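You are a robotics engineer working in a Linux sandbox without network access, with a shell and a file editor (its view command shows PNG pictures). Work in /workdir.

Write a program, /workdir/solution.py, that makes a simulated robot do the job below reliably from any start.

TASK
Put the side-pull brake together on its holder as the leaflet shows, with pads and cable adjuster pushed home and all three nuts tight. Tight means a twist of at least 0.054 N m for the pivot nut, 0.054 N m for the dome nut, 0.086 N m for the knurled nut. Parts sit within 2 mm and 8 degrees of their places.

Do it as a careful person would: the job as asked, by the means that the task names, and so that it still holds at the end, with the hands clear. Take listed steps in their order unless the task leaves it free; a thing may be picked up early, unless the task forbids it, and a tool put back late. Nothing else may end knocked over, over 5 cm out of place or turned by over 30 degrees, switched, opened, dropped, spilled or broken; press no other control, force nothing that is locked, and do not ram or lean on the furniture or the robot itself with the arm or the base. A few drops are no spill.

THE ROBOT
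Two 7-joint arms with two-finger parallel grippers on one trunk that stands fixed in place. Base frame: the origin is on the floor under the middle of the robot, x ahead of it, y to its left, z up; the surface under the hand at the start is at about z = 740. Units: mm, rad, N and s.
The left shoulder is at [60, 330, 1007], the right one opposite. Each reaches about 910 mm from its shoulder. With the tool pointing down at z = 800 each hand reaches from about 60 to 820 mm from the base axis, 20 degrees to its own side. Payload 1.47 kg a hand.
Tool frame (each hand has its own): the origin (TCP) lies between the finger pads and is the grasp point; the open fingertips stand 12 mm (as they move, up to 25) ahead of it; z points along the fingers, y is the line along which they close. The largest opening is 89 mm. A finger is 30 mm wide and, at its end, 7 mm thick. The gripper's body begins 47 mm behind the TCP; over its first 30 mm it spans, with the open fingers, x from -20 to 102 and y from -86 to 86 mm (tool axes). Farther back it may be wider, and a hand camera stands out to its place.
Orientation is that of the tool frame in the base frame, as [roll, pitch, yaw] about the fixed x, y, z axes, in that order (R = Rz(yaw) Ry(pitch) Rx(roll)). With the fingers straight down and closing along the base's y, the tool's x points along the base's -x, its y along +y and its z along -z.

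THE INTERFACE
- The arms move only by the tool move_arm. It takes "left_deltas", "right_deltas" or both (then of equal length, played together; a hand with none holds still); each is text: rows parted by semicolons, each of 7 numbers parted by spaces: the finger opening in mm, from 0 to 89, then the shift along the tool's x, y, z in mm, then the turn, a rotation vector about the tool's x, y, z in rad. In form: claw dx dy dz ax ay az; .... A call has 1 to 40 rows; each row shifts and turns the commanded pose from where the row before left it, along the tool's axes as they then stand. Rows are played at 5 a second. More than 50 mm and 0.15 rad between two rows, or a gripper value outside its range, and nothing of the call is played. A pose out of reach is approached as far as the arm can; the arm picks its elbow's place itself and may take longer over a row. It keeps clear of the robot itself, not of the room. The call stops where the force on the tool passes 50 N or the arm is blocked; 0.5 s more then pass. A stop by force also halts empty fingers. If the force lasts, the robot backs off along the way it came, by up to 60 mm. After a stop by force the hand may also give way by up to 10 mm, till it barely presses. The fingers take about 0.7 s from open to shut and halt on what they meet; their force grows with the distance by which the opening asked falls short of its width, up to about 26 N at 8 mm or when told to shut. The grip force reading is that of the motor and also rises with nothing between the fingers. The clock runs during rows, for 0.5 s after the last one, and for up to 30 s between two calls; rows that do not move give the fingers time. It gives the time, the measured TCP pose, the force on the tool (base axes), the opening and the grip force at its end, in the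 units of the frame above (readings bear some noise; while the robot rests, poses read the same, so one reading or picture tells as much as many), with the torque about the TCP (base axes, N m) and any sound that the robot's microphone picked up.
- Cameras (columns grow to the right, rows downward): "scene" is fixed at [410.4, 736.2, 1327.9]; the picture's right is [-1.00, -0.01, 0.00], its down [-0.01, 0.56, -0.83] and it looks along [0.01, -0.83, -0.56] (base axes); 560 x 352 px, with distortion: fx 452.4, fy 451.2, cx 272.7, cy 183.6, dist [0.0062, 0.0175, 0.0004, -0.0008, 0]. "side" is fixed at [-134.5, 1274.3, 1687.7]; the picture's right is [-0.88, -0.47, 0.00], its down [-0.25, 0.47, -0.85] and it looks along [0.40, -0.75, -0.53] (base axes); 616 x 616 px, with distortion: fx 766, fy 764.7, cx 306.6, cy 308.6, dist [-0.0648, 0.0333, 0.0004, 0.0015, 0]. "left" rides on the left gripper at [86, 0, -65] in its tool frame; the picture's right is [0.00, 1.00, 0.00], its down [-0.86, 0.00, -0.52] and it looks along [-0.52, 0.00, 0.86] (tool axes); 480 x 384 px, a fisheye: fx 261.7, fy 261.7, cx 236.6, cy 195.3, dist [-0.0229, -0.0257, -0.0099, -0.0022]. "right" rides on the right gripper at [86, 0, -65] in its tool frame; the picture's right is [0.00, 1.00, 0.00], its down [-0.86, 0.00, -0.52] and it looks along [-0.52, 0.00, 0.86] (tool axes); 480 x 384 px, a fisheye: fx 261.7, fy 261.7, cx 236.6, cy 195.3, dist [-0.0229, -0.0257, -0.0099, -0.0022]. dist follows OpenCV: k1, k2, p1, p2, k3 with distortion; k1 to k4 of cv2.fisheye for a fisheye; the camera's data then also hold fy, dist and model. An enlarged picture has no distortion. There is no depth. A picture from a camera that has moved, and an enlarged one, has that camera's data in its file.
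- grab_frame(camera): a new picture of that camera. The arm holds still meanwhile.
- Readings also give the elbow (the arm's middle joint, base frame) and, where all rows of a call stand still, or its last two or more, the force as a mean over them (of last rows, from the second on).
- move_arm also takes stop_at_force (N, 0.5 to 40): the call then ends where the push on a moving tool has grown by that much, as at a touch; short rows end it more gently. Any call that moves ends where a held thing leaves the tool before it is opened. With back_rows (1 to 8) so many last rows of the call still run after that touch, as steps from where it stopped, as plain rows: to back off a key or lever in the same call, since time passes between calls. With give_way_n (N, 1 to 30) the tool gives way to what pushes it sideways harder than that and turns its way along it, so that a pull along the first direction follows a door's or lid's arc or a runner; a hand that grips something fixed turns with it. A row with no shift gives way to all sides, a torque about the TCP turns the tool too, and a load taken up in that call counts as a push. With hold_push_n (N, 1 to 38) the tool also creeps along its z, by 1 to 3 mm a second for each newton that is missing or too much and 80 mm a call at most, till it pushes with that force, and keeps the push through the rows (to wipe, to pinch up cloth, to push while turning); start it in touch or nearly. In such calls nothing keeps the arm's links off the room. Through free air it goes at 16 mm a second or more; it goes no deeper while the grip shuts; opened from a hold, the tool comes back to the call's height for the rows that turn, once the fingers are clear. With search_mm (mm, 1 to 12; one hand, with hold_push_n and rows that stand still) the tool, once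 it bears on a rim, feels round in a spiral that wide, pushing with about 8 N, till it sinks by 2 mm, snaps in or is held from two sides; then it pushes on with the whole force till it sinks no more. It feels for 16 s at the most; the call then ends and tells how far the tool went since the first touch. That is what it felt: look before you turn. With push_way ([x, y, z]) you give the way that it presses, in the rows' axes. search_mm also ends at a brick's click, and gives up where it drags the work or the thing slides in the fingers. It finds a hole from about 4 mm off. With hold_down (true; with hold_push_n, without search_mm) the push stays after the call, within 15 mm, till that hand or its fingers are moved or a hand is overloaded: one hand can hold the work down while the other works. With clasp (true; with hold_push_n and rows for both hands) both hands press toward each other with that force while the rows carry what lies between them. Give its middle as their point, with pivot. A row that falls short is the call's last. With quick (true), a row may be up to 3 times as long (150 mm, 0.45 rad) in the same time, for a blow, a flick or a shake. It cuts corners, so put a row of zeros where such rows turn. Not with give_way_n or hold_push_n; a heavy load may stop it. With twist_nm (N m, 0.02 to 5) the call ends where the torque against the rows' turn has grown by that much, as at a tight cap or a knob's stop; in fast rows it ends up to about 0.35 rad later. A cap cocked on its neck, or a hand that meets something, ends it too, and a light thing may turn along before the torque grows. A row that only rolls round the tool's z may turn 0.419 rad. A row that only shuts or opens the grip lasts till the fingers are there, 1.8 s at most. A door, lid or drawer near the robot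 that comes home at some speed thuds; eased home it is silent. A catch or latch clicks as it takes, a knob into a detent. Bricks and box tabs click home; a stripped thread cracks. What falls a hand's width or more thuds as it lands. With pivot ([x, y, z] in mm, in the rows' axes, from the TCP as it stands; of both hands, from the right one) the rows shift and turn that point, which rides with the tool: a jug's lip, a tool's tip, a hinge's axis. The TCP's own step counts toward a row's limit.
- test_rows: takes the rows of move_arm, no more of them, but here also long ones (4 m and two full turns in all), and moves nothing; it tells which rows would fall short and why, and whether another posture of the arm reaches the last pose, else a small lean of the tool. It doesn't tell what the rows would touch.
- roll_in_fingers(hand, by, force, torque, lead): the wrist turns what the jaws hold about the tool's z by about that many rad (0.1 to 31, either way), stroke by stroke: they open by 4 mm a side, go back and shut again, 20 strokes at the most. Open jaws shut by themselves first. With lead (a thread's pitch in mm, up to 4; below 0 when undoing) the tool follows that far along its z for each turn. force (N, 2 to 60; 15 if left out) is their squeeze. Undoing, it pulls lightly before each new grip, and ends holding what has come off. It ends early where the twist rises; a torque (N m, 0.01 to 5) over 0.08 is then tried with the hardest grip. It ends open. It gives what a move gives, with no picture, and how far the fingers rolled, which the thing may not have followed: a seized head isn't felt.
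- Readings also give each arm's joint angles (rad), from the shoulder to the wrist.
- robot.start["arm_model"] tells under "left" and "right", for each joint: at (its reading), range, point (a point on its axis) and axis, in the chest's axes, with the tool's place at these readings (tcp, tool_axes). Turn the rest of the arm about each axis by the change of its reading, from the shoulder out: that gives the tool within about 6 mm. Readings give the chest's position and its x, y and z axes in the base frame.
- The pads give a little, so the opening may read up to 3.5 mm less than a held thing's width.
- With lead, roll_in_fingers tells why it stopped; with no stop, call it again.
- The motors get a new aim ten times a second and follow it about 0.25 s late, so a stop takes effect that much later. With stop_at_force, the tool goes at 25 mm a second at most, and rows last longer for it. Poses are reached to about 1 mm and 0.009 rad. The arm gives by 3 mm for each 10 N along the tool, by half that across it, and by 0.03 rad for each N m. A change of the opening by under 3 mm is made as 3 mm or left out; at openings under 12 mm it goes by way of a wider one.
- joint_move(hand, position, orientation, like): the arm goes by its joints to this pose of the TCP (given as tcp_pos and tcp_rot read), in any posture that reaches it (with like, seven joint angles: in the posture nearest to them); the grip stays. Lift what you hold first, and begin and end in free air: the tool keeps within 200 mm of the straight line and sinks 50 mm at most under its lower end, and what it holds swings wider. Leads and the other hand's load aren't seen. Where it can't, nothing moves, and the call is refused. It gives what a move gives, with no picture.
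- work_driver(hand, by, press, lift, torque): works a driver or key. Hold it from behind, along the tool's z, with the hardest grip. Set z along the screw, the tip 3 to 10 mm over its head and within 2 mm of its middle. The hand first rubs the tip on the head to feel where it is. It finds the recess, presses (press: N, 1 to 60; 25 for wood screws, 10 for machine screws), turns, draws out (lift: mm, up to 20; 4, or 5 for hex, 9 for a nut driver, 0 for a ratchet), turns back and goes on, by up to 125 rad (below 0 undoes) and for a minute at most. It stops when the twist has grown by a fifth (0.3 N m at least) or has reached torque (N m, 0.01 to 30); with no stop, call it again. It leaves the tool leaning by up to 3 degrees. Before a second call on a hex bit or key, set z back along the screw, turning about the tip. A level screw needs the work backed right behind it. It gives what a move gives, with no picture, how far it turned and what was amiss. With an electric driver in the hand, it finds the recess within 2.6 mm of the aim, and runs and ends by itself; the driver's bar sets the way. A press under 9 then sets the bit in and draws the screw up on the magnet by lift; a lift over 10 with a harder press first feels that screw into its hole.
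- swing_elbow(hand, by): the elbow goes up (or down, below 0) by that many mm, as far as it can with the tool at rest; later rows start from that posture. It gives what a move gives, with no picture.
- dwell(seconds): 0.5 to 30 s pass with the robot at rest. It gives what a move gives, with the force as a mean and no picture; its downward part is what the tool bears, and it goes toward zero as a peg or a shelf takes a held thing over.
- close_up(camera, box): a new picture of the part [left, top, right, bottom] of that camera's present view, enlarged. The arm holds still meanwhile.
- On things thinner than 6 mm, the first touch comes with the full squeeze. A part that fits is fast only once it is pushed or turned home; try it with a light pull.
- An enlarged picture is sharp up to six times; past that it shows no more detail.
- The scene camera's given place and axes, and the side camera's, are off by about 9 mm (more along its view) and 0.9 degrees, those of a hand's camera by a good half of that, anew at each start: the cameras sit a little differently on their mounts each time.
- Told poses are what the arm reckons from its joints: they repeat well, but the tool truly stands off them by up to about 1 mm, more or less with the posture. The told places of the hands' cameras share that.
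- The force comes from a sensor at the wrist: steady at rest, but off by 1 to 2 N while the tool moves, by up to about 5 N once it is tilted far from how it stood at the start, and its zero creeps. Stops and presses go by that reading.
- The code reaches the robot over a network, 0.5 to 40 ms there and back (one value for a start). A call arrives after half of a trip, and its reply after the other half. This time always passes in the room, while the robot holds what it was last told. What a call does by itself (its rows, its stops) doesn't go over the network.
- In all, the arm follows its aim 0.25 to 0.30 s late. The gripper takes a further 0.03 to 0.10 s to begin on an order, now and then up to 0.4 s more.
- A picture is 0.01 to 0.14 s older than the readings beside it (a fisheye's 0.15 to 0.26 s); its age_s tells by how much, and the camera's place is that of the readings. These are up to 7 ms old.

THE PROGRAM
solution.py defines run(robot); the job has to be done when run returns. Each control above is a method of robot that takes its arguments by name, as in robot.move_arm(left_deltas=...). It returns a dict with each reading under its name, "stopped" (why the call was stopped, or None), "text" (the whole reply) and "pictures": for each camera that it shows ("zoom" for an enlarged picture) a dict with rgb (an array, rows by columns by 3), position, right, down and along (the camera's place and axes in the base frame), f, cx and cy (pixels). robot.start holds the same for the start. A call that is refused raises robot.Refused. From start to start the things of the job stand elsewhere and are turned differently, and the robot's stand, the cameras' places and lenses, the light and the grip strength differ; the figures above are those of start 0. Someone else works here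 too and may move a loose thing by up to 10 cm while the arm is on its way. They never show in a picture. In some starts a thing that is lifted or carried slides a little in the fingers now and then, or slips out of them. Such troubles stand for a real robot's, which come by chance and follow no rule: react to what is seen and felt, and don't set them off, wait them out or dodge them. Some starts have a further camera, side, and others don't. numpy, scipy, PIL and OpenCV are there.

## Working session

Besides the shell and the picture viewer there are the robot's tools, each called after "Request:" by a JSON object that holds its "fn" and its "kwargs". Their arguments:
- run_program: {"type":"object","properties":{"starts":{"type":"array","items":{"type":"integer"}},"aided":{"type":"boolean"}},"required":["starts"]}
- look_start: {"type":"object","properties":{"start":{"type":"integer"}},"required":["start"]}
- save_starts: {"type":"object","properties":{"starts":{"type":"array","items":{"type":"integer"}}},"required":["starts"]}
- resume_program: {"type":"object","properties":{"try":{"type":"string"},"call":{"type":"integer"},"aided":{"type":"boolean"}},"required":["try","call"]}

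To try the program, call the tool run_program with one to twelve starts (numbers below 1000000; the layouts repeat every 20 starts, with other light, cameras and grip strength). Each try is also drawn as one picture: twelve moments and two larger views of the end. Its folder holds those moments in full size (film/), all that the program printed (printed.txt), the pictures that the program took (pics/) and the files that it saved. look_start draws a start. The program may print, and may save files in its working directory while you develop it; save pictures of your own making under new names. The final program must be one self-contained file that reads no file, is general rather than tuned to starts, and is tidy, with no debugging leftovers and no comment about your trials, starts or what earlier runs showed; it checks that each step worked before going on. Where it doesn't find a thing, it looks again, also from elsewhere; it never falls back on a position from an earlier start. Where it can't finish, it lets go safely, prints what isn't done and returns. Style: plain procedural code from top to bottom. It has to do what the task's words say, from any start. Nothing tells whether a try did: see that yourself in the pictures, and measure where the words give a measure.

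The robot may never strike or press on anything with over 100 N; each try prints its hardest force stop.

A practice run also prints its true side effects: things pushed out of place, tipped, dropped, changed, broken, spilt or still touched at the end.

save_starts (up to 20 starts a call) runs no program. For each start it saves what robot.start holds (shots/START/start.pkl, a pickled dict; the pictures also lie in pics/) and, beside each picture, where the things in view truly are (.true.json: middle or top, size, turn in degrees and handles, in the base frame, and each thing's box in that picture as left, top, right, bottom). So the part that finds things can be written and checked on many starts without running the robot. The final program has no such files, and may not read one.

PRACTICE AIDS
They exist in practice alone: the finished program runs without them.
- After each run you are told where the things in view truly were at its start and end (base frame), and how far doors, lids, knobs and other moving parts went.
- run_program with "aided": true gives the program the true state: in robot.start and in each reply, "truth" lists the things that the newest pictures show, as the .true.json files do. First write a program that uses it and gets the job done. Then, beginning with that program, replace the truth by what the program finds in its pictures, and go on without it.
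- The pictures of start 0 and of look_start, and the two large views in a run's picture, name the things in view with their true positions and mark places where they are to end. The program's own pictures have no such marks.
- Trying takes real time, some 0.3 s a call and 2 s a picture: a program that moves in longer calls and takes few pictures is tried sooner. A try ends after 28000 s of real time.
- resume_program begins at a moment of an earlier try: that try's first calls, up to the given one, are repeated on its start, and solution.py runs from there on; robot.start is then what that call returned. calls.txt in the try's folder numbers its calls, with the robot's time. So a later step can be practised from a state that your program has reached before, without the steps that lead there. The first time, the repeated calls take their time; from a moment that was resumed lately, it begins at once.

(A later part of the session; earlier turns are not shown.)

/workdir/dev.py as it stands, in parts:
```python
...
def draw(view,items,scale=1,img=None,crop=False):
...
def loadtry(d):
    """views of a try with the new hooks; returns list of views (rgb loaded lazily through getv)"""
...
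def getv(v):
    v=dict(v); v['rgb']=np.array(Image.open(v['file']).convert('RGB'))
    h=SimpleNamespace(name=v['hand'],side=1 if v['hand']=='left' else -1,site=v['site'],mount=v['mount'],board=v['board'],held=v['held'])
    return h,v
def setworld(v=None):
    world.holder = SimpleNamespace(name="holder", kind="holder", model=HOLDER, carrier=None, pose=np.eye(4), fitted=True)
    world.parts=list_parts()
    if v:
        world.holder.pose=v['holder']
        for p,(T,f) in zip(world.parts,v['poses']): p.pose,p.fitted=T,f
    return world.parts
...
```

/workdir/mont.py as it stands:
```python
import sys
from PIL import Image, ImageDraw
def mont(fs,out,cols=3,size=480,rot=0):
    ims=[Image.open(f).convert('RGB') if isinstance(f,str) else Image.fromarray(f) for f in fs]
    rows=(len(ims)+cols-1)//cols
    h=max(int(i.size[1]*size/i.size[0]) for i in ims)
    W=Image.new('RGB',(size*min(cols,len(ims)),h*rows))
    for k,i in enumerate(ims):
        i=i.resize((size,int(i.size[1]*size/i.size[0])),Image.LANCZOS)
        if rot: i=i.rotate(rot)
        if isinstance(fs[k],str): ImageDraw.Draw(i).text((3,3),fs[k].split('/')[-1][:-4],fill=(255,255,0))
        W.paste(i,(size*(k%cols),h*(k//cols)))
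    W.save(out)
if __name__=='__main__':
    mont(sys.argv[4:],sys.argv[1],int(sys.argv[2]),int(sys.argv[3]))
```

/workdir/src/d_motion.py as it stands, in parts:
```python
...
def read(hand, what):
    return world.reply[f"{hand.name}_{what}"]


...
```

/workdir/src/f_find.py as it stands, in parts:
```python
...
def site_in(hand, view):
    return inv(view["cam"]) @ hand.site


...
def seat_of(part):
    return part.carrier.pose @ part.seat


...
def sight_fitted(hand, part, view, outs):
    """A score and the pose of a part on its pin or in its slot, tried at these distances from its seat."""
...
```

```bash
cd /workdir && for s in 427 432; do grep -B1 -A7 -m1 "TIGHT knurled" runs/048_start$s/log.txt | cut -c1-200; done; grep -h -E "PLAN fitting_plans knurled" runs/048_start*/log.txt | cut -c1-120; for d in runs/048_start*; do echo ${d: -3} $(grep -A6 -m1 "PLAN fitting_plans knurled" $d/log.txt | grep closed); done
```

```text
1479   wrench [-0.04  0.09  0.1   0.07  0.08  0.05  0.03] 0.172 16.0
1479 TIGHT knurled nut [0.05 0.06 0.08 0.07 0.08 0.08 0.08 0.07 0.06 0.07 0.06 0.06 0.05 0.06 0.09] turns 8.51
1483 seat knurled nut 0.54 [ 1.27  0.38 -0.82] [-0.1  0.   1.4] 138
1489 holder [-0.04  0.5   0.14] 0.66 at [ 0.7 -0.9] -0.7 arms [(-0.2, array([ 0.4, -0.4])), (-1.1, array([-0.1, -0.1]))]
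1492 seat knurled nut 0.73 [0.06 0.18 1.63] [-0.   0.   0.5] 140
1492 TROUBLE the knurled nut is not on its seat
1494 holder [-0.24  0.15  0.01] 0.67 at [ 0.5 -0.8] -0.6 arms [(-0.5, array([ 0.3, -0.4])), (-1.0, array([-0.1, -0.1]))]
1494 REAL 5814 cpu 107
1499 PLAN fitting_plans knurled nut left 3.8 24 [ 0.   0.  26.8] yaws 1.3 2.86 leans [0. 0.] z 42.0 unreachable 0
1287   wrench [0.01 0.1  0.04 0.06 0.02 0.02 0.02 0.03 0.05 0.04 0.05 0.05 0.06 0.08 0.06] 0.172 15.7
1287 TIGHT knurled nut [0.06 0.09 0.09 0.1  0.09 0.1  0.09 0.08] turns 6.82
1292 seat knurled nut 0.29 [ 0.23  0.05 -0.77] [ 0.   0.  -0.6] 120
1297 holder [-0.27  0.03  0.08] 0.67 at [ 0.2 -0.8] -0.5 arms [(-0.6, array([ 0.4, -0.3])), (0.2, array([-0.1, -0. ]))]
1299 seat knurled nut 0.74 [0.49 0.23 1.97] [ 0.2 -0.1 -1.4] 122
1299 TROUBLE the knurled nut is not on its seat
1301 holder [0.04 0.09 0.21] 0.69 at [ 0.2 -0.7] -0.4 arms [(-1.1, array([ 0.3, -0.3])), (0.2, array([-0., -0.]))]
1301 REAL 5044 cpu 96
1306 PLAN fitting_plans knurled nut left 1.7 24 [ 0.   0.  26.8] yaws 1.52 2.85 leans [0. 0.] z 42.0 unreachable 0
1056 PLAN fitting_plans knurled nut right 2.7 24 [ 0.   0.  26.8] yaws -0.84 -1.55 leans [0. 0.] z 42.0 unreachable 0
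944 PLAN fitting_plans knurled nut left 2.4 24 [ 0.   0.  26.8] yaws 0.21 2.89 leans [0. 0.] z 42.0 unreachable 0
954 PLAN fitting_plans knurled nut left 2.4 24 [ 0.   0.  26.8] yaws 0.22 2.89 leans [0. 0.] z 42.0 unreachable 0
965 PLAN fitting_plans knurled nut right 2.6 24 [ 0.   0.  26.8] yaws -2.07 -1.56 leans [0. 0.] z 42.0 unreachable 0
1007 PLAN fitting_plans knurled nut left 2.4 24 [ 0.   0.  26.8] yaws 0.31 2.89 leans [0. 0.] z 42.0 unreachable 0
946 PLAN fitting_plans knurled nut right 2.6 24 [ 0.   0.  26.8] yaws -3.11 -1.57 leans [0. 0.] z 42.0 unreachable 0
966 PLAN fitting_plans knurled nut left 2.3 24 [ 0.   0.  26.8] yaws 0.33 2.89 leans [0. 0.] z 42.0 unreachable 0
924 PLAN fitting_plans knurled nut right 2.7 24 [ 0.   0.  26.8] yaws -1.37 -1.55 leans [0. 0.] z 42.0 unreachable 0
1042 PLAN fitting_plans knurled nut right 0.7 24 [ 0.   0.  26.8] yaws -3.13 -1.81 leans [0. 0.] z 42.0 unreachable 0
1499 PLAN fitting_plans knurled nut left 3.8 24 [ 0.   0.  26.8] yaws 1.3 2.86 leans [0. 0.] z 42.0 unreachable 0
1186 PLAN fitting_plans knurled nut right 2.6 24 [ 0.   0.  26.8] yaws -3.17 -1.56 leans [0. 0.] z 42.0 unreachable 0
1007 PLAN fitting_plans knurled nut right 2.7 24 [ 0.   0.  26.8] yaws -3.1 -1.56 leans [0. 0.] z 42.0 unreachable 0
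1306 PLAN fitting_plans knurled nut left 1.7 24 [ 0.   0.  26.8] yaws 1.52 2.85 leans [0. 0.] z 42.0 unreachable 0
979 PLAN fitting_plans knurled nut right 2.7 24 [ 0.   0.  26.8] yaws -0.24 -1.56 leans [0. 0.] z 42.0 unreachable 0
416 1077 closed 15.6 16 28.3 [ 0.5 0. -0.4]
417 957 closed 15.6 16 24.3 [0.6 0.6 1.1]
418 970 closed 15.7 16 25.6 [-0.2 0. -0.3]
419 977 closed 16.0 16 25.9 [ 0.2 0.5 -0.1]
420 1023 closed 15.6 16 27.6 [-0.6 0.2 -0.2]
421 958 closed 15.9 16 28.3 [-0.2 -0.5 -0.3]
422 980 closed 16.0 16 27.5 [-0.2 0.3 0. ]
423 935 closed 16.0 16 28.3 [ 0.1 -0.2 0. ]
427 1056 closed 16.0 16 24.7 [ 0.2 -0.5 -0.6]
431 1198 closed 15.9 16 27.9 [-0.2 -0.2 0.3]
432 1020 closed 16.0 16 27.3 [0.1 0. 0.2]
441 991 closed 16.0 16 27.6 [-0.1 0.3 0.2]
```

```bash
cd /workdir && for s in 301 309 315 316; do echo == $s; grep -E "ENTRY|START|RAMP|TECH|PEAK|rolled" runs/046_start$s/log.txt | sed 's/stopped in row/S/; s/ (right.*hand/ hand/' | cut -c1-150 | head -$([ $s = 309 ] && echo 70 || echo 24); done
```

```text
== 301
344 ENTRY tool -89.8 twist 0.02 w 16.0 F 20.2 [ 0.  -1.2  0.1] truth [(-119.0, 801.0)]
463 START 35.97 tool -148.4 twist 0.02 w 15.6 F 19.9 [ 0.  -0.1  0. ] truth [(-23.0, 795.0)]
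470 RAMP thr 0.035 S 12  hand -14.8 nut [(-24.0, 795.0)] [(-39.0, 795.0)] twist -0.01 [-0.6 -0.5  0.2]
483 RAMP thr 0.035 None hand -51.6 nut [(-39.0, 795.0)] [(-91.0, 795.0)] twist -0.01 [-0.5  0.3  1.4]
495 RAMP thr 0.035 S 30  hand -46.5 nut [(-91.0, 795.0)] [(-121.0, 795.0)] twist -0.04 [-0.8  0.3  0.5]
508 RAMP thr 0.05 None hand -51.5 nut [(-121.0, 795.0)] [(-128.0, 795.0)] twist 0.06 [-0.5 -0.2  0.4]
521 RAMP thr 0.05 None hand -51.5 nut [(-128.0, 795.0)] [(-130.0, 795.0)] twist 0.06 [-0.2  0.3  0.3]
529 TECH mid None nut [(-130.0, 795.0)] [(-131.0, 795.0)] twist 0.12 dt 2.4 [0.1 0.1 0.3]
537 TECH mid None nut [(-131.0, 795.0)] [(-132.0, 795.0)] twist 0.06 dt 2.4 [-0.1  1.8  0.2]
546 TECH mid None nut [(-131.0, 795.0)] [(-132.0, 795.0)] twist 0.11 dt 2.4 [-0.8  1.7  0.3]
555   PEAK mid 0.1 None [(-133.0, 795.0)]
562 TECH fast None nut [(-133.0, 795.0)] [(-133.0, 795.0)] twist 0.04 dt 1.4 [-0.1  2.1  0.3]
569 TECH fast None nut [(-133.0, 795.0)] [(-134.0, 795.0)] twist 0.06 dt 1.3 [-0.1  2.3  0.2]
577 TECH fast None nut [(-133.0, 795.0)] [(-134.0, 795.0)] twist 0.04 dt 1.4 [0.4 2.1 0. ]
586 TECH deep None nut [(-134.0, 795.0)] [(-134.0, 795.0)] twist 0.05 dt 2.7 [-0.2  0.1  0.6]
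594 TECH deep None nut [(-134.0, 795.0)] [(-135.0, 795.0)] twist 0.05 dt 2.7 [0.1 2.4 0.4]
602 TECH deep None nut [(-135.0, 795.0)] [(-135.0, 795.0)] twist 0.06 dt 2.8 [ 0.1 -0.1  0.3]
611   PEAK deep 0.1 S 10  [(-135.0, 795.0)]
621   PEAK deep 0.13 None [(-136.0, 795.0)]
629 TECH shallow None nut [(-136.0, 795.0)] [(-137.0, 795.0)] twist 0.05 dt 2.8 [-0.1 -0.1  0.4]
638 TECH shallow None nut [(-137.0, 795.0)] [(-137.0, 795.0)] twist 0.06 dt 2.7 [-0.4  0.   0.2]
646 TECH shallow None nut [(-137.0, 795.0)] [(-138.0, 795.0)] twist 0.07 dt 2.8 [1.5 1.1 0.2]
656   PEAK shallow 0.1 None [(-139.0, 795.0)]
664 TECH edge None nut [(-138.0, 795.0)] [(-139.0, 795.0)] twist 0.06 dt 3.2 [-0.2  1.2  0.4]
== 309
360 ENTRY tool -89.7 twist -0.01 w 16.0 F 20.5 [ 0.4 -0.1  0.6] truth [(-105.0, 801.0)]
484 START 36.12 tool -145.5 twist -0.03 w 16.0 F 21.1 [ 0.2  0.  -0.7] truth [(-14.0, 795.0)]
495 RAMP thr 0.035 None hand -51.5 nut [(-14.0, 795.0)] [(-66.0, 795.0)] twist 0.0 [ 0.4 -0.3 -0.8]
508 RAMP thr 0.035 None hand -51.5 nut [(-65.0, 795.0)] [(-114.0, 795.0)] twist 0.08 [ 0.4 -0.3 -0.5]
520 RAMP thr 0.035 None hand -51.5 nut [(-114.0, 795.0)] [(-116.0, 795.0)] twist 0.07 [ 0.2 -0.5 -0.7]
532 RAMP thr 0.035 None hand -51.5 nut [(-116.0, 795.0)] [(-118.0, 795.0)] twist 0.04 [ 0.1 -0.9 -0.5]
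540 TECH mid None nut [(-118.0, 795.0)] [(-119.0, 795.0)] twist 0.03 dt 2.4 [ 0.8  1.9 -0.7]
549 TECH mid None nut [(-119.0, 795.0)] [(-120.0, 795.0)] twist 0.07 dt 2.4 [ 0.7  2.3 -0.6]
557 TECH mid None nut [(-119.0, 795.0)] [(-120.0, 795.0)] twist 0.08 dt 2.3 [ 1.2  2.2 -0.7]
567   PEAK mid 0.1 None [(-121.0, 795.0)]
573 TECH fast None nut [(-121.0, 795.0)] [(-121.0, 795.0)] twist -0.04 dt 1.3 [-0.3  1.4 -0.5]
581 TECH fast None nut [(-121.0, 795.0)] [(-122.0, 795.0)] twist 0.01 dt 1.4 [ 0.   0.8 -0.6]
588 TECH fast None nut [(-121.0, 795.0)] [(-122.0, 795.0)] twist 0.04 dt 1.3 [ 0.8  2.  -0.6]
597 TECH deep None nut [(-122.0, 795.0)] [(-122.0, 795.0)] twist 0.07 dt 2.8 [ 1.   1.9 -0.2]
606 TECH deep None nut [(-122.0, 795.0)] [(-123.0, 795.0)] twist 0.06 dt 2.8 [ 0.6  1.6 -0.3]
614 TECH deep None nut [(-123.0, 795.0)] [(-124.0, 795.0)] twist 0.1 dt 2.7 [ 0.9  1.1 -0.4]
624   PEAK deep 0.1 None [(-124.0, 795.0)]
632 TECH shallow None nut [(-124.0, 795.0)] [(-125.0, 795.0)] twist 0.06 dt 2.7 [ 0.2 -0.1 -0.4]
640 TECH shallow None nut [(-125.0, 795.0)] [(-125.0, 795.0)] twist 0.07 dt 2.8 [ 0.7  1.9 -0.2]
649 TECH shallow None nut [(-125.0, 795.0)] [(-126.0, 795.0)] twist 0.06 dt 2.7 [-0.1  2.3 -0.5]
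659   PEAK shallow 0.1 None [(-126.0, 795.0)]
668 TECH edge None nut [(-126.0, 795.0)] [(-127.0, 795.0)] twist 0.02 dt 3.1 [-0.1 -0.4  0. ]
676 TECH edge None nut [(-126.0, 795.0)] [(-127.0, 795.0)] twist 0.0 dt 3.2 [-0.2  0.6 -0.1]
684 TECH edge None nut [(-127.0, 795.0)] [(-128.0, 795.0)] twist 0.0 dt 3.1 [ 0.6  0.5 -0.2]
691   PEAK edge 0.1 S 5 ( [(-127.0, 795.0)]
700   PEAK edge 0.13 None [(-128.0, 795.0)]
705 TECH quick a move was refused: row 2 steps farther than a row can; nothing moved
718 TECH slow None nut [(-128.0, 795.0)] [(-129.0, 795.0)] twist 0.11 dt 8.5 [ 0.2 -0.4 -0.2]
731 TECH slow None nut [(-129.0, 795.0)] [(-130.0, 795.0)] twist 0.08 dt 8.6 [ 0.4 -0.7 -0.2]
744 TECH slow None nut [(-130.0, 795.0)] [(-131.0, 795.0)] twist 0.07 dt 8.6 [ 0.  -0.4 -0.2]
760 0.1 ['fingers rolled: 0.209', 'strokes: 2', 'stopped: the twist at the wrist rose to the torque asked for']
760 rolled tool -162.2 twist -0.02 w 24.8 F 0.1 [ 0.2 -0.6 -0.3] truth [(-131.0, 795.0)]
778 0.13 ['fingers rolled: 0.908', 'strokes: 2', 'stopped: the twist at the wrist rose to the torque asked for']
778 rolled tool -213.8 twist -0.02 w 25.2 F 0.0 [ 0.3 -0.5 -0.1] truth [(-132.0, 795.0)]
789 0.16 ['fingers rolled: 1.501', 'strokes: 2']
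789 rolled tool -231.1 twist -0.02 w 25.2 F 0.1 [ 0.5 -0.2 -0.4] truth [(-131.0, 795.0)]
800 0.5 ['fingers rolled: 1.501', 'strokes: 2']
800 rolled tool -231.6 twist -0.02 w 25.2 F 0.1 [ 0.3 -0.3 -0.5] truth [(-132.0, 795.0)]
== 315
403 ENTRY tool 178.4 twist -0.01 w 15.9 F 20.7 [-1.1 -0.4  0.8] truth [(-27.0, 801.0)]
527 START 36.38 tool 211.2 twist 0.0 w 15.9 F 20.6 [-0.3  0.1  0.2] truth [(46.0, 795.0)]
538 RAMP thr 0.035 None hand -51.5 nut [(47.0, 795.0)] [(-5.0, 795.0)] twist 0.01 [ 0.3 -0.2  0.5]
545 RAMP thr 0.035 S 3 ( hand -2.0 nut [(-6.0, 795.0)] [(-7.0, 795.0)] twist -0.01 [-0.3  0.   0.2]
552 RAMP thr 0.05 S 5 ( hand -6.1 nut [(-7.0, 795.0)] [(-13.0, 795.0)] twist 0.0 [-0.4  0.2  0.3]
565 RAMP thr 0.065 S 27  hand -42.3 nut [(-13.0, 795.0)] [(-33.0, 795.0)] twist -0.01 [-0.4  0.1  0.6]
572 RAMP thr 0.08 S 4 ( hand -1.6 nut [(-33.0, 795.0)] [(-32.0, 795.0)] twist -0.04 [-0.9 -0.1  0.2]
583 RAMP thr 0.095 None hand -51.5 nut [(-33.0, 795.0)] [(-37.0, 795.0)] twist 0.06 [0.1 0.3 0.2]
595 RAMP thr 0.095 None hand -51.5 nut [(-37.0, 795.0)] [(-39.0, 795.0)] twist 0.06 [ 0.4 -0.1  0. ]
603 TECH mid None nut [(-39.0, 795.0)] [(-40.0, 795.0)] twist 0.07 dt 2.4 [-0.2  0.3  0.6]
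611 TECH mid None nut [(-39.0, 795.0)] [(-40.0, 795.0)] twist 0.06 dt 2.3 [-0.1  0.6  0.5]
620 TECH mid None nut [(-40.0, 795.0)] [(-41.0, 795.0)] twist 0.08 dt 2.4 [0.1 0.5 0.5]
629   PEAK mid 0.1 None [(-42.0, 795.0)]
636 TECH fast None nut [(-42.0, 795.0)] [(-42.0, 795.0)] twist 0.1 dt 1.3 [0.8 1.6 0.6]
643 TECH fast None nut [(-42.0, 795.0)] [(-42.0, 795.0)] twist 0.12 dt 1.3 [ 1.4 -0.4 -0.1]
650 TECH fast None nut [(-42.0, 795.0)] [(-43.0, 795.0)] twist 0.07 dt 1.3 [0.3 0.3 0.3]
659 TECH deep None nut [(-43.0, 795.0)] [(-44.0, 795.0)] twist 0.07 dt 2.7 [-0.1  0.3  0.7]
667 TECH deep None nut [(-43.0, 795.0)] [(-44.0, 795.0)] twist 0.07 dt 2.8 [ 0.2 -0.2  0.7]
676 TECH deep None nut [(-44.0, 795.0)] [(-45.0, 795.0)] twist 0.05 dt 2.7 [-0.3  0.2  0.9]
685   PEAK deep 0.1 None [(-45.0, 795.0)]
693 TECH shallow None nut [(-45.0, 795.0)] [(-46.0, 795.0)] twist 0.05 dt 2.7 [-0.4 -0.3  0.5]
701 TECH shallow None nut [(-46.0, 795.0)] [(-46.0, 795.0)] twist 0.07 dt 2.8 [ 0.3 -0.5  0.1]
710 TECH shallow None nut [(-46.0, 795.0)] [(-47.0, 795.0)] twist 0.08 dt 2.7 [0.1 0.3 0.3]
719   PEAK shallow 0.1 None [(-48.0, 795.0)]
== 316
408 ENTRY tool -90.1 twist 0.0 w 16.0 F 27.7 [ 0.3 -0.4  0.7] truth [(-138.0, 801.0)]
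526 START 36.47 tool -145.5 twist 0.0 w 16.0 F 28.3 [ 0.3 -0.3  0.1] truth [(-70.0, 795.0)]
538 RAMP thr 0.035 None hand -51.6 nut [(-70.0, 795.0)] [(-122.0, 795.0)] twist 0.01 [ 0.4 -0.3  0. ]
550 RAMP thr 0.035 None hand -51.5 nut [(-122.0, 795.0)] [(-154.0, 795.0)] twist 0.1 [0.2 0.1 0.2]
563 RAMP thr 0.035 None hand -51.5 nut [(-154.0, 795.0)] [(-157.0, 795.0)] twist 0.12 [ 0.2 -0.1 -0.1]
575 RAMP thr 0.035 None hand -51.5 nut [(-157.0, 795.0)] [(-159.0, 795.0)] twist 0.12 [ 0.1 -0.5 -0.1]
583 TECH mid None nut [(-159.0, 795.0)] [(-160.0, 795.0)] twist 0.06 dt 2.4 [-0.7 -2.1  0.8]
592 TECH mid None nut [(-160.0, 795.0)] [(-161.0, 795.0)] twist 0.06 dt 2.4 [ 0.3 -0.6  0.2]
600 TECH mid None nut [(-161.0, 795.0)] [(-161.0, 795.0)] twist 0.08 dt 2.3 [0.1 0.  0.2]
610   PEAK mid 0.1 None [(-162.0, 795.0)]
616 TECH fast None nut [(-162.0, 795.0)] [(-163.0, 795.0)] twist 0.07 dt 1.4 [ 1.1 -0.5  0. ]
624 TECH fast None nut [(-162.0, 795.0)] [(-163.0, 795.0)] twist 0.08 dt 1.4 [ 0.7 -0.1  0. ]
631 TECH fast None nut [(-163.0, 795.0)] [(-163.0, 795.0)] twist 0.04 dt 1.4 [ 0.   0.4 -0.1]
640 TECH deep None nut [(-163.0, 795.0)] [(-164.0, 795.0)] twist 0.13 dt 2.8 [-0.3 -0.4  0. ]
649 TECH deep None nut [(-164.0, 795.0)] [(-165.0, 795.0)] twist 0.14 dt 2.8 [ 0.7  0.3 -0.2]
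658 TECH deep None nut [(-164.0, 795.0)] [(-166.0, 795.0)] twist 0.13 dt 2.8 [-0.1 -0.1 -0.1]
667   PEAK deep 0.1 None [(-166.0, 795.0)]
675 TECH shallow None nut [(-166.0, 795.0)] [(-167.0, 795.0)] twist 0.12 dt 2.8 [ 0.3  0.1 -0.2]
684 TECH shallow None nut [(-167.0, 795.0)] [(-168.0, 795.0)] twist 0.12 dt 2.9 [ 0.1 -0.3  0.1]
693 TECH shallow None nut [(-167.0, 795.0)] [(-168.0, 795.0)] twist 0.14 dt 2.7 [-1.1  0.1  0.1]
700   PEAK shallow 0.1 S 3 ( [(-167.0, 795.0)]
708   PEAK shallow 0.13 None [(-169.0, 795.0)]
716 TECH edge None nut [(-168.0, 795.0)] [(-166.0, 796.0)] twist 0.01 dt 3.2 [ 3.7  0.1 -0.1]
725 TECH edge None nut [(-168.0, 795.0)] [(-167.0, 796.0)] twist -0.01 dt 3.2 [ 4.3 -0.1 -0.2]
```

```bash
cd /workdir && cat > t35.py <<'E'
exec(open('dev.py').read())
def note(*a): print(*a)
ims=[]
for s,ns in ((427,(138,140)),(432,(120,122))):
    V=loadtry(f'runs/048_start{s}')
    for n in ns:
        h,v=getv(V[n]); P=setworld(v); k=P[13]
        for outs in ([0],[2.5]):
            sc,T=sight_fitted(h,k,v,outs)
        C=site_in(h,v)
        im=draw(v,[(k.model,C@seat_of(k)),(P[12].model,C@P[12].pose,[(k.model,C@seat_of(k))])],1)
        ims.append(im)
        ims.append(draw(v,[(k.model,C@T)],1))
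mont(ims,'pics/a.png',4,450)
E
python3 t35.py; grep -h "seat knurled" runs/048_start*/log.txt runs/045_start*/log.txt| cut -c1-80
```

```text
seat knurled nut 0.54 [ 1.27  0.38 -0.82] [-0.1  0.   1.4] 138
seat knurled nut 0.15 [-0.12  0.5   3.59] [-0.1 -0.1  0.3] 138
seat knurled nut 0.73 [ 0.05 -0.24  0.51] [-0.1 -0.   0.3] 140
seat knurled nut 0.73 [0.06 0.18 1.63] [-0.   0.   0.5] 140
seat knurled nut 0.29 [ 0.23  0.05 -0.77] [ 0.   0.  -0.6] 120
seat knurled nut 0.25 [-0.06  0.06  2.69] [ 0.1 -0.1 -0.6] 120
seat knurled nut 0.73 [ 0.46 -0.19  0.76] [ 0.1 -0.1 -1.4] 122
seat knurled nut 0.74 [0.49 0.23 1.97] [ 0.2 -0.1 -1.4] 122
1346 seat knurled nut 0.36 [ 0.27  0.1  -0.82] [0.1 0.1 0.3] 120
1353 seat knurled nut 0.76 [ 0.42 -0.43  0.21] [ 0.  -0.2 -0.5] 122
1280 seat knurled nut 0.84 [ 0.91  1.09 -0.8 ] [-0.2 -0.1  2.1] 128
1278 seat knurled nut 0.73 [ 0.95 -0.26 -0.56] [ 0.1  0.2 -0.5] 134
1274 seat knurled nut 0.83 [ 0.73  0.06 -0.38] [0.  0.2 1.9] 129
1283 seat knurled nut 0.77 [ 0.91  0.76 -0.83] [-0.1 -0.2  3.1] 125
1210 seat knurled nut 0.82 [ 1.15  0.63 -1.1 ] [-0.1  0.3  0. ] 121
1242 seat knurled nut 0.76 [ 0.94  0.21 -1.89] [-0.1  0.1 -0.9] 123
1226 seat knurled nut 0.73 [ 0.76  0.05 -0.68] [-0.1  0.   0.8] 122
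1483 seat knurled nut 0.54 [ 1.27  0.38 -0.82] [-0.1  0.   1.4] 138
1492 seat knurled nut 0.73 [0.06 0.18 1.63] [-0.   0.   0.5] 140
1706 seat knurled nut 0.84 [ 0.59  0.38 -0.23] [-0.1 -0.  -1.5] 160
1502 seat knurled nut 0.85 [ 0.97  0.49 -0.96] [-0.1 -0.   0.7] 133
1292 seat knurled nut 0.29 [ 0.23  0.05 -0.77] [ 0.   0.  -0.6] 120
1299 seat knurled nut 0.74 [0.49 0.23 1.97] [ 0.2 -0.1 -1.4] 122
1450 seat knurled nut 0.78 [-0.15  0.03  0.27] [-0.1 -0.2  0.6] 133
1292 seat knurled nut 0.79 [ 1.23  0.1  -1.2 ] [ 0.1  0.2 -0.3] 132
1492 seat knurled nut 0.75 [0.62 1.06 1.05] [ 0.  -0.   2.2] 85
1538 seat knurled nut 0.84 [-0.31  0.46  0.62] [-0.1 -0.2  1.8] 87
1383 seat knurled nut 0.83 [ 0.65  0.68 -0.35] [-0.1 -0.1  2.2] 88
1151 seat knurled nut 0.82 [0.84 1.05 0.21] [-0.1  0.2  0.4] 85
1168 seat knurled nut 0.84 [ 0.98  0.65 -0.81] [-0.1  0.1  2. ] 87
1040 seat knurled nut 0.83 [ 0.85  0.14 -0.44] [-0.  -0.   0.1] 81
1283 seat knurled nut 0.83 [ 0.56 -0.   -0.54] [ 0.  -0.1  1.4] 96
1220 seat knurled nut 0.84 [ 0.86  0.41 -0.72] [-0.1 -0.1  0.8] 89
1395 seat knurled nut 0.81 [ 0.95 -0.48 -1.17] [ 0.1 -0.  -2.4] 87
1140 seat knurled nut 0.7 [ 0.69  0.73 -0.66] [-0.2 -0.3 -2.7] 84
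1057 seat knurled nut 0.83 [ 0.88  0.34 -0.95] [ 0.1 -0.   1.9] 87
1090 seat knurled nut 0.7 [ 0.94 -0.   -0.95] [-0.1 -0.   0.6] 93
```

View /workdir/pics/a.png

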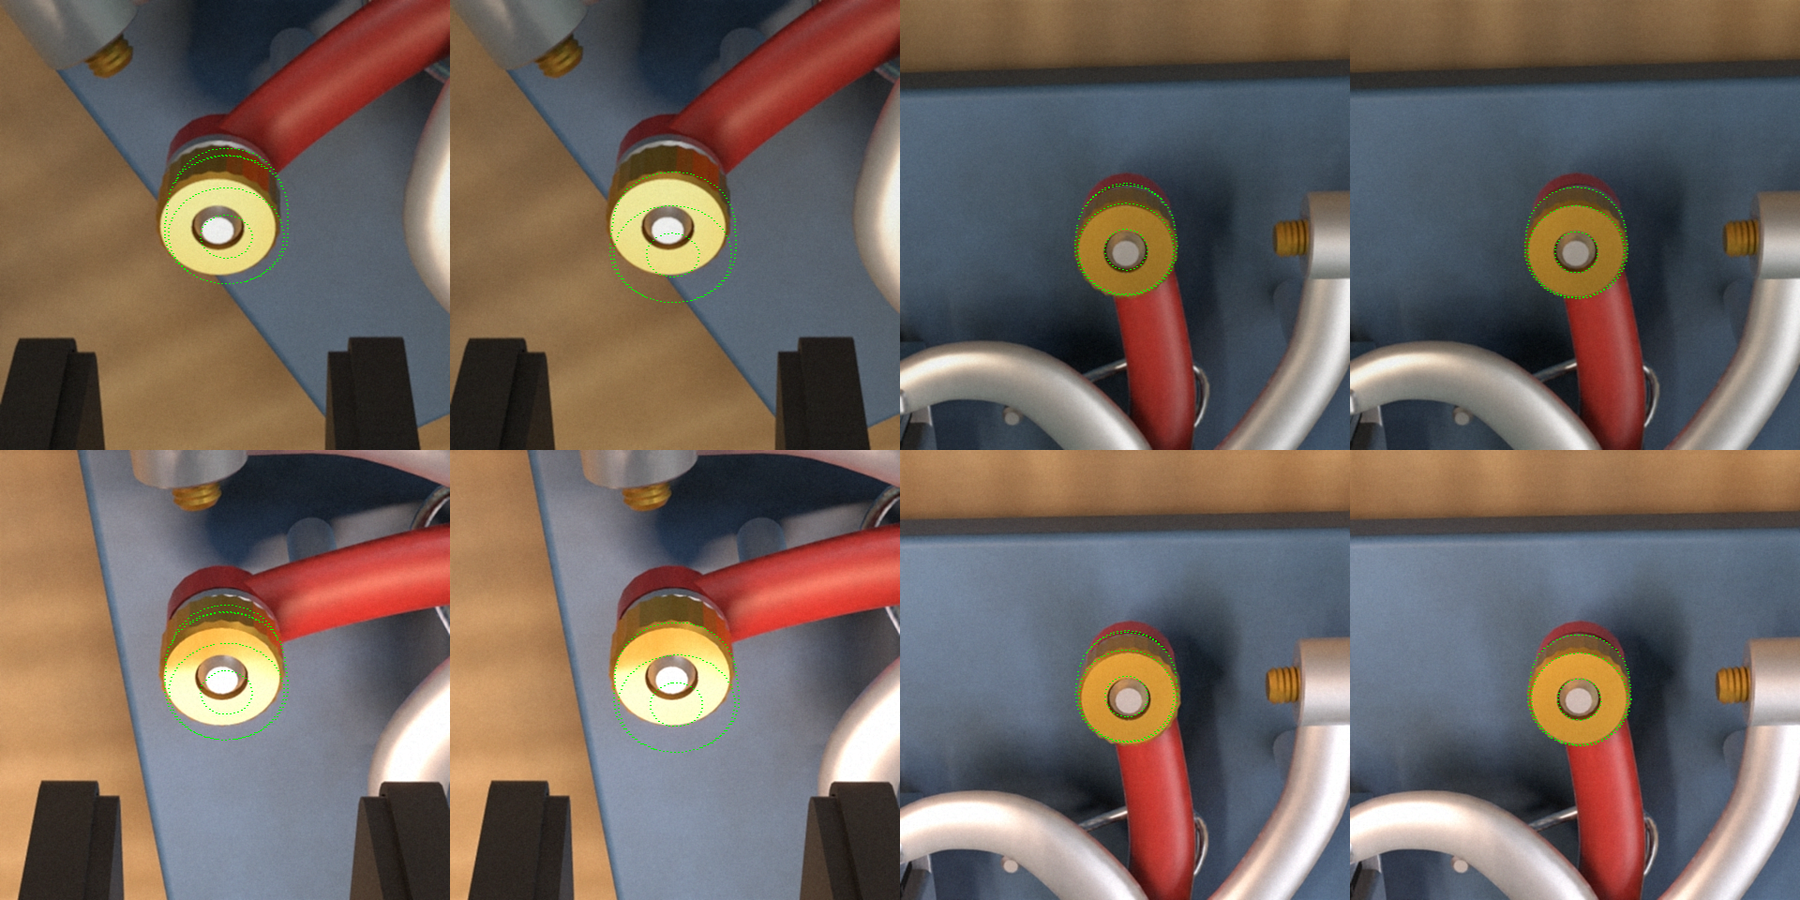

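```bash
cd /workdir && grep -n close_up runs/047_start413/calls.txt | awk '$2>420 && $2<800 {printf "%s@%s ", $1,$2}'; echo; python3 - <<'E'
import glob,cv2,numpy as np
calls=[l.split() for l in open('runs/047_start413/calls.txt') if 'close_up' in l]
F=sorted(glob.glob('runs/047_start413/pics/*zoom.png'))
print(len(calls),len(F))
sel=[(c[1],f) for c,f in zip(calls,F) if 440<float(c[1])<760][:15]
ims=[]
for t,f in sel:
    im=cv2.resize(cv2.imread(f),(360,360),interpolation=cv2.INTER_AREA); cv2.putText(im,t,(5,22),0,0.7,(0,255,255),2); ims.append(im)
while len(ims)%5: ims.append(0*ims[0])
cv2.imwrite('pics/a.png',np.vstack([np.hstack(ims[i:i+5]) for i in range(0,len(ims),5)]))
E
grep -h -E "seat (pivot|dome) nut" runs/048_start*/log.txt runs/045_start*/log.txt | cut -c1-60 | awk '{printf "%s | ", $0} NR%3==0 {print ""}'
```

```text
270:270@423.4 275:275@435.4 285:285@448.6 296:296@464.6 301:301@474.9 311:311@488.5 319:319@501.6 324:324@507.6 334:334@521.1 381:381@640.0 385:385@643.5 388:388@645.0 391:391@648.7 394:394@652.4 398:398@656.8 413:413@671.3 417:417@676.1 420:420@677.5 423:423@681.3 427:427@685.1 437:437@700.8 
101 101
671 seat pivot nut 0.55 [-0.16  0.07  0.5 ] [ 0.1 -0.1 58.9] | 772 seat dome nut 0.69 [-0.03  0.08  0.64] [ 0.1  0.1 -0.4]  | 582 seat pivot nut 0.51 [-0.41 -0.15  0.83] [0.1 0.3 0.3] 65 | 
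589 seat pivot nut 0.58 [-0.3   0.25  0.38] [ 0.  -0.1  0.3] | 593 seat pivot nut 0.57 [ 0.02  0.42 -0.04] [ 0.  -0.1  0.2] | 689 seat dome nut 0.68 [-0.14 -0.24  0.49] [0.1 0.2 0.2] 71 | 
549 seat pivot nut 0.39 [-0.32  0.03  0.88] [ 0.1  0.3 -0.4] | 556 seat pivot nut 0.53 [-0.02  0.49  0.55] [-0.1 -0.  -0.3] | 560 seat pivot nut 0.57 [0.29 0.28 0.46] [ 0.1 -0.1 -0.2] 67 | 
672 seat dome nut 0.71 [ 0.2  -0.25  0.98] [ 0.1 -0.  -0.4]  | 557 seat pivot nut 0.55 [ 0.07 -0.   -0.1 ] [ 0.3 -0.   0. ] | 654 seat dome nut 0.74 [-0.5   0.73  1.29] [0.1 0.3 1.3] 65 | 
519 seat pivot nut 0.69 [-0.23 -0.36  6.83] [ 0.2 -0.  -2.5] | 622 seat pivot nut 0.43 [ 0.1  -0.89 -0.14] [0.1 0.1 0.1] 67 | 629 seat pivot nut 0.56 [-0.37  0.46  0.7 ] [-0.  -0.1 59.3] | 
633 seat pivot nut 0.6 [0.17 1.15 0.36] [-0.1 -0.1  0.1] 70 | 737 seat dome nut 0.72 [-0.01  0.08  0.38] [ 0.   0.1 -0. ]  | 548 seat pivot nut 0.5 [ 0.11 -0.3   0.36] [ 0.   0.1 -0. ]  | 
556 seat pivot nut 0.53 [-0.12  0.54  0.78] [-0.  -0.1  0.1] | 560 seat pivot nut 0.52 [0.43 0.94 0.72] [-0.  -0.1  0.3] 66 | 668 seat dome nut 0.71 [ 0.17 -0.23  0.7 ] [ 0.2 -0.1  0.7]  | 
576 seat pivot nut 0.54 [-0.16  0.05  0.07] [ 0.2  0.3 -0.5] | 582 seat pivot nut 0.5 [0.23 0.78 0.7 ] [-0.  -0.1 -0.3] 67 | 587 seat pivot nut 0.57 [ 0.07  1.05 -0.02] [-0.  -0.1 -0.4] | 
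711 seat dome nut 0.7 [-0.32  0.14  0.12] [ 0.  -0.  -0.5] 7 | 550 seat pivot nut 0.54 [ 0.05  0.28 -0.49] [-0.   0.1  0.1] | 558 seat pivot nut 0.57 [-0.09 -0.15 -0.29] [0. 0. 0.] 63 | 
562 seat pivot nut 0.51 [-0.65  0.43 -0.93] [-0.  -0.1 -0.4] | 656 seat dome nut 0.68 [ 0.11 -0.16  0.04] [ 0.1  0.2 -0.1]  | 612 seat pivot nut 0.58 [-0.35  0.01  0.31] [ 0.   0.  -0.2] | 
713 seat dome nut 0.65 [ 0.18 -0.15  0.46] [-0.   0.   0.1]  | 587 seat pivot nut 0.72 [-0.37 -0.1   7.16] [ 0.1 -0.1 -0.6] | 742 seat pivot nut 0.61 [-0.46 -0.68  0.55] [-0.2 -0.  -0.3] | 
878 seat dome nut 0.71 [ 0.15 -0.05  0.43] [ 0.  -0.1 -0.6]  | 604 seat pivot nut 0.55 [0.07 0.29 0.43] [ 0.  -0.2 -0.7] 66 | 708 seat dome nut 0.7 [ 0.09 -0.02  0.66] [ 0.2 -0.   0.2] 6 | 
564 seat pivot nut 0.44 [-0.05 -0.06  0.35] [-0.1  0.4 -0. ] | 570 seat pivot nut 0.55 [-0.    0.24  0.61] [-0.  -0.  -0.2] | 574 seat pivot nut 0.6 [0.15 0.6  0.46] [-0.  -0.1 -0.2] 64 | 
698 seat dome nut 0.65 [0.03 0.02 0.77] [ 0.  -0.1  0.5] 67 | 544 seat pivot nut 0.44 [-0.19 -0.18  0.05] [0.1 0.3 0. ] 62 | 551 seat pivot nut 0.53 [-0.09  0.24 -0.1 ] [-0.  -0.  -0.3] | 
555 seat pivot nut 0.57 [ 0.08  0.04 -0.21] [ 0.  -0.2 -0.3] | 729 seat dome nut 0.69 [-0.19  0.23  0.74] [ 0.2  0.1 -0.4]  | 571 seat pivot nut 0.58 [-0.14  0.48  0.68] [-0.   0.1 18.1] | 
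575 seat pivot nut 0.55 [0.02 0.68 0.19] [-0.  -0.2 17.8] 64 | 609 seat pivot nut 0.49 [-0.08  0.15  0.27] [0.1 0.3 0. ] 66 | 615 seat pivot nut 0.59 [-0.04  0.29  0.41] [ 0.  -0.   0.2] | 
619 seat pivot nut 0.57 [0.13 0.71 0.26] [-0.  -0.1  0.2] 69 | 715 seat dome nut 0.72 [-0.15  0.13  0.54] [0.1 0.1 0.3] 72 | 544 seat pivot nut 0.55 [-0.43  0.22  0.2 ] [ 0.1 -0.3 -0.1] | 
549 seat pivot nut 0.57 [-0.13  0.51  0.75] [ 0.  -0.1 59.2] | 553 seat pivot nut 0.52 [-0.14  0.59 -0.03] [-0.  -0.2  0.1] | 674 seat dome nut 0.75 [-0.15  0.38  0.35] [0.1 0.1 0.4] 69 | 
592 seat pivot nut 0.45 [-0.01  0.13  0.11] [ 0.1  0.3 -0.6] | 598 seat pivot nut 0.58 [-0.12  0.16  0.24] [-0.  -0.  -0.6] | 602 seat pivot nut 0.59 [0.43 0.39 0.66] [ 0.  -0.1 -0.5] 68 | 
714 seat dome nut 0.66 [ 0.07 -0.    0.22] [0.  0.1 0. ] 71 | 560 seat pivot nut 0.56 [-0.12  0.22 -0.2 ] [-0.   0.1  0.6] | 659 seat dome nut 0.67 [ 0.08 -0.15 -0.02] [0.1 0.1 0.9] 65 | 
650 seat pivot nut 0.37 [-0.01  0.05  0.2 ] [ 0.3  0.2 59.4] | 657 seat pivot nut 0.58 [-0.14  0.06  0.32] [-0.  -0.  -0.1] | 661 seat pivot nut 0.59 [-0.21  0.11  0.15] [ 0.  -0.1  0.1] | 
769 seat dome nut 0.72 [-0.09 -0.14  0.67] [0.  0.2 0.1] 79 | 729 seat pivot nut 0.73 [-0.13 -0.17  7.18] [ 0.1 -0.   1.3] | 816 seat pivot nut 0.61 [ 0.24 -0.2   0.53] [ 0.   0.  31.7] | 
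820 seat pivot nut 0.61 [ 0.41 -0.07  0.79] [ 0.1 -0.  31. ] | 867 seat pivot nut 0.39 [-0.02  0.06  0.15] [ 0.1  0.3 -0.2] | 874 seat pivot nut 0.6 [-0.49  0.    0.11] [-0.  -0.1  0.3]  | 
879 seat pivot nut 0.61 [-0.51 -0.33 -0.7 ] [ 0.1 -0.1  0.1] | 986 seat dome nut 0.66 [ 0.35  0.05 -0.24] [ 0.   0.  -0.1]  | 620 seat pivot nut 0.53 [-0.14  0.43  0.4 ] [-0.2 -0.2 -0.2] | 
626 seat pivot nut 0.52 [-0.09  0.41  0.15] [-0.1 -0.1  0.3] | 630 seat pivot nut 0.59 [-0.08  0.73 -0.19] [-0.  -0.1 -0.1] | 738 seat dome nut 0.64 [ 0.1  -0.18  0.31] [-0.   0.  -0.1]  | 
605 seat pivot nut 0.36 [-0.23 -0.11  0.58] [ 0.1  0.4 -0.2] | 612 seat pivot nut 0.57 [-0.4   0.22  0.27] [-0.  -0.1 -0.1] | 616 seat pivot nut 0.58 [-0.16  0.46 -0.29] [-0.1 -0.  -0.2] | 
748 seat dome nut 0.72 [ 0.17 -0.14  0.6 ] [ 0.  -0.   0.2]  | 619 seat pivot nut 0.56 [-0.09  0.32  0.67] [ 0.1 -0.2  0.3] | 758 seat dome nut 0.68 [-0.33  0.25  0.47] [ 0.  -0.1 59.1]  | 
562 seat pivot nut 0.44 [-0.15 -0.04  0.38] [ 0.1  0.4 -0.3] | 568 seat pivot nut 0.56 [-0.4  -0.21 -0.12] [ 0.1 -0.  -0.3] | 572 seat pivot nut 0.49 [0.13 0.48 0.34] [-0.  -0.2 -0.2] 68 | 
665 seat dome nut 0.71 [-0.1  -0.04  0.44] [0.  0.2 0.4] 71 | 500 seat pivot nut 0.65 [-0.07 -0.1   7.14] [ 0.2 -0.   0.1] | 504 seat pivot nut 0.69 [-0.28  0.39  6.95] [-0.1 -0.2  0.3] | 
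595 seat pivot nut 0.25 [0.04 0.53 0.32] [0.1 0.3 0.5] 71 | 601 seat pivot nut 0.46 [0.11 0.09 0.4 ] [ 0.1 -0.1  0.1] 73 | 604 seat pivot nut 0.55 [0.03 0.09 0.08] [ 0.  -0.1  0.3] 74 | 
719 seat dome nut 0.74 [-0.11 -0.03  0.45] [-0.   0.2 -0.2]  | 
```

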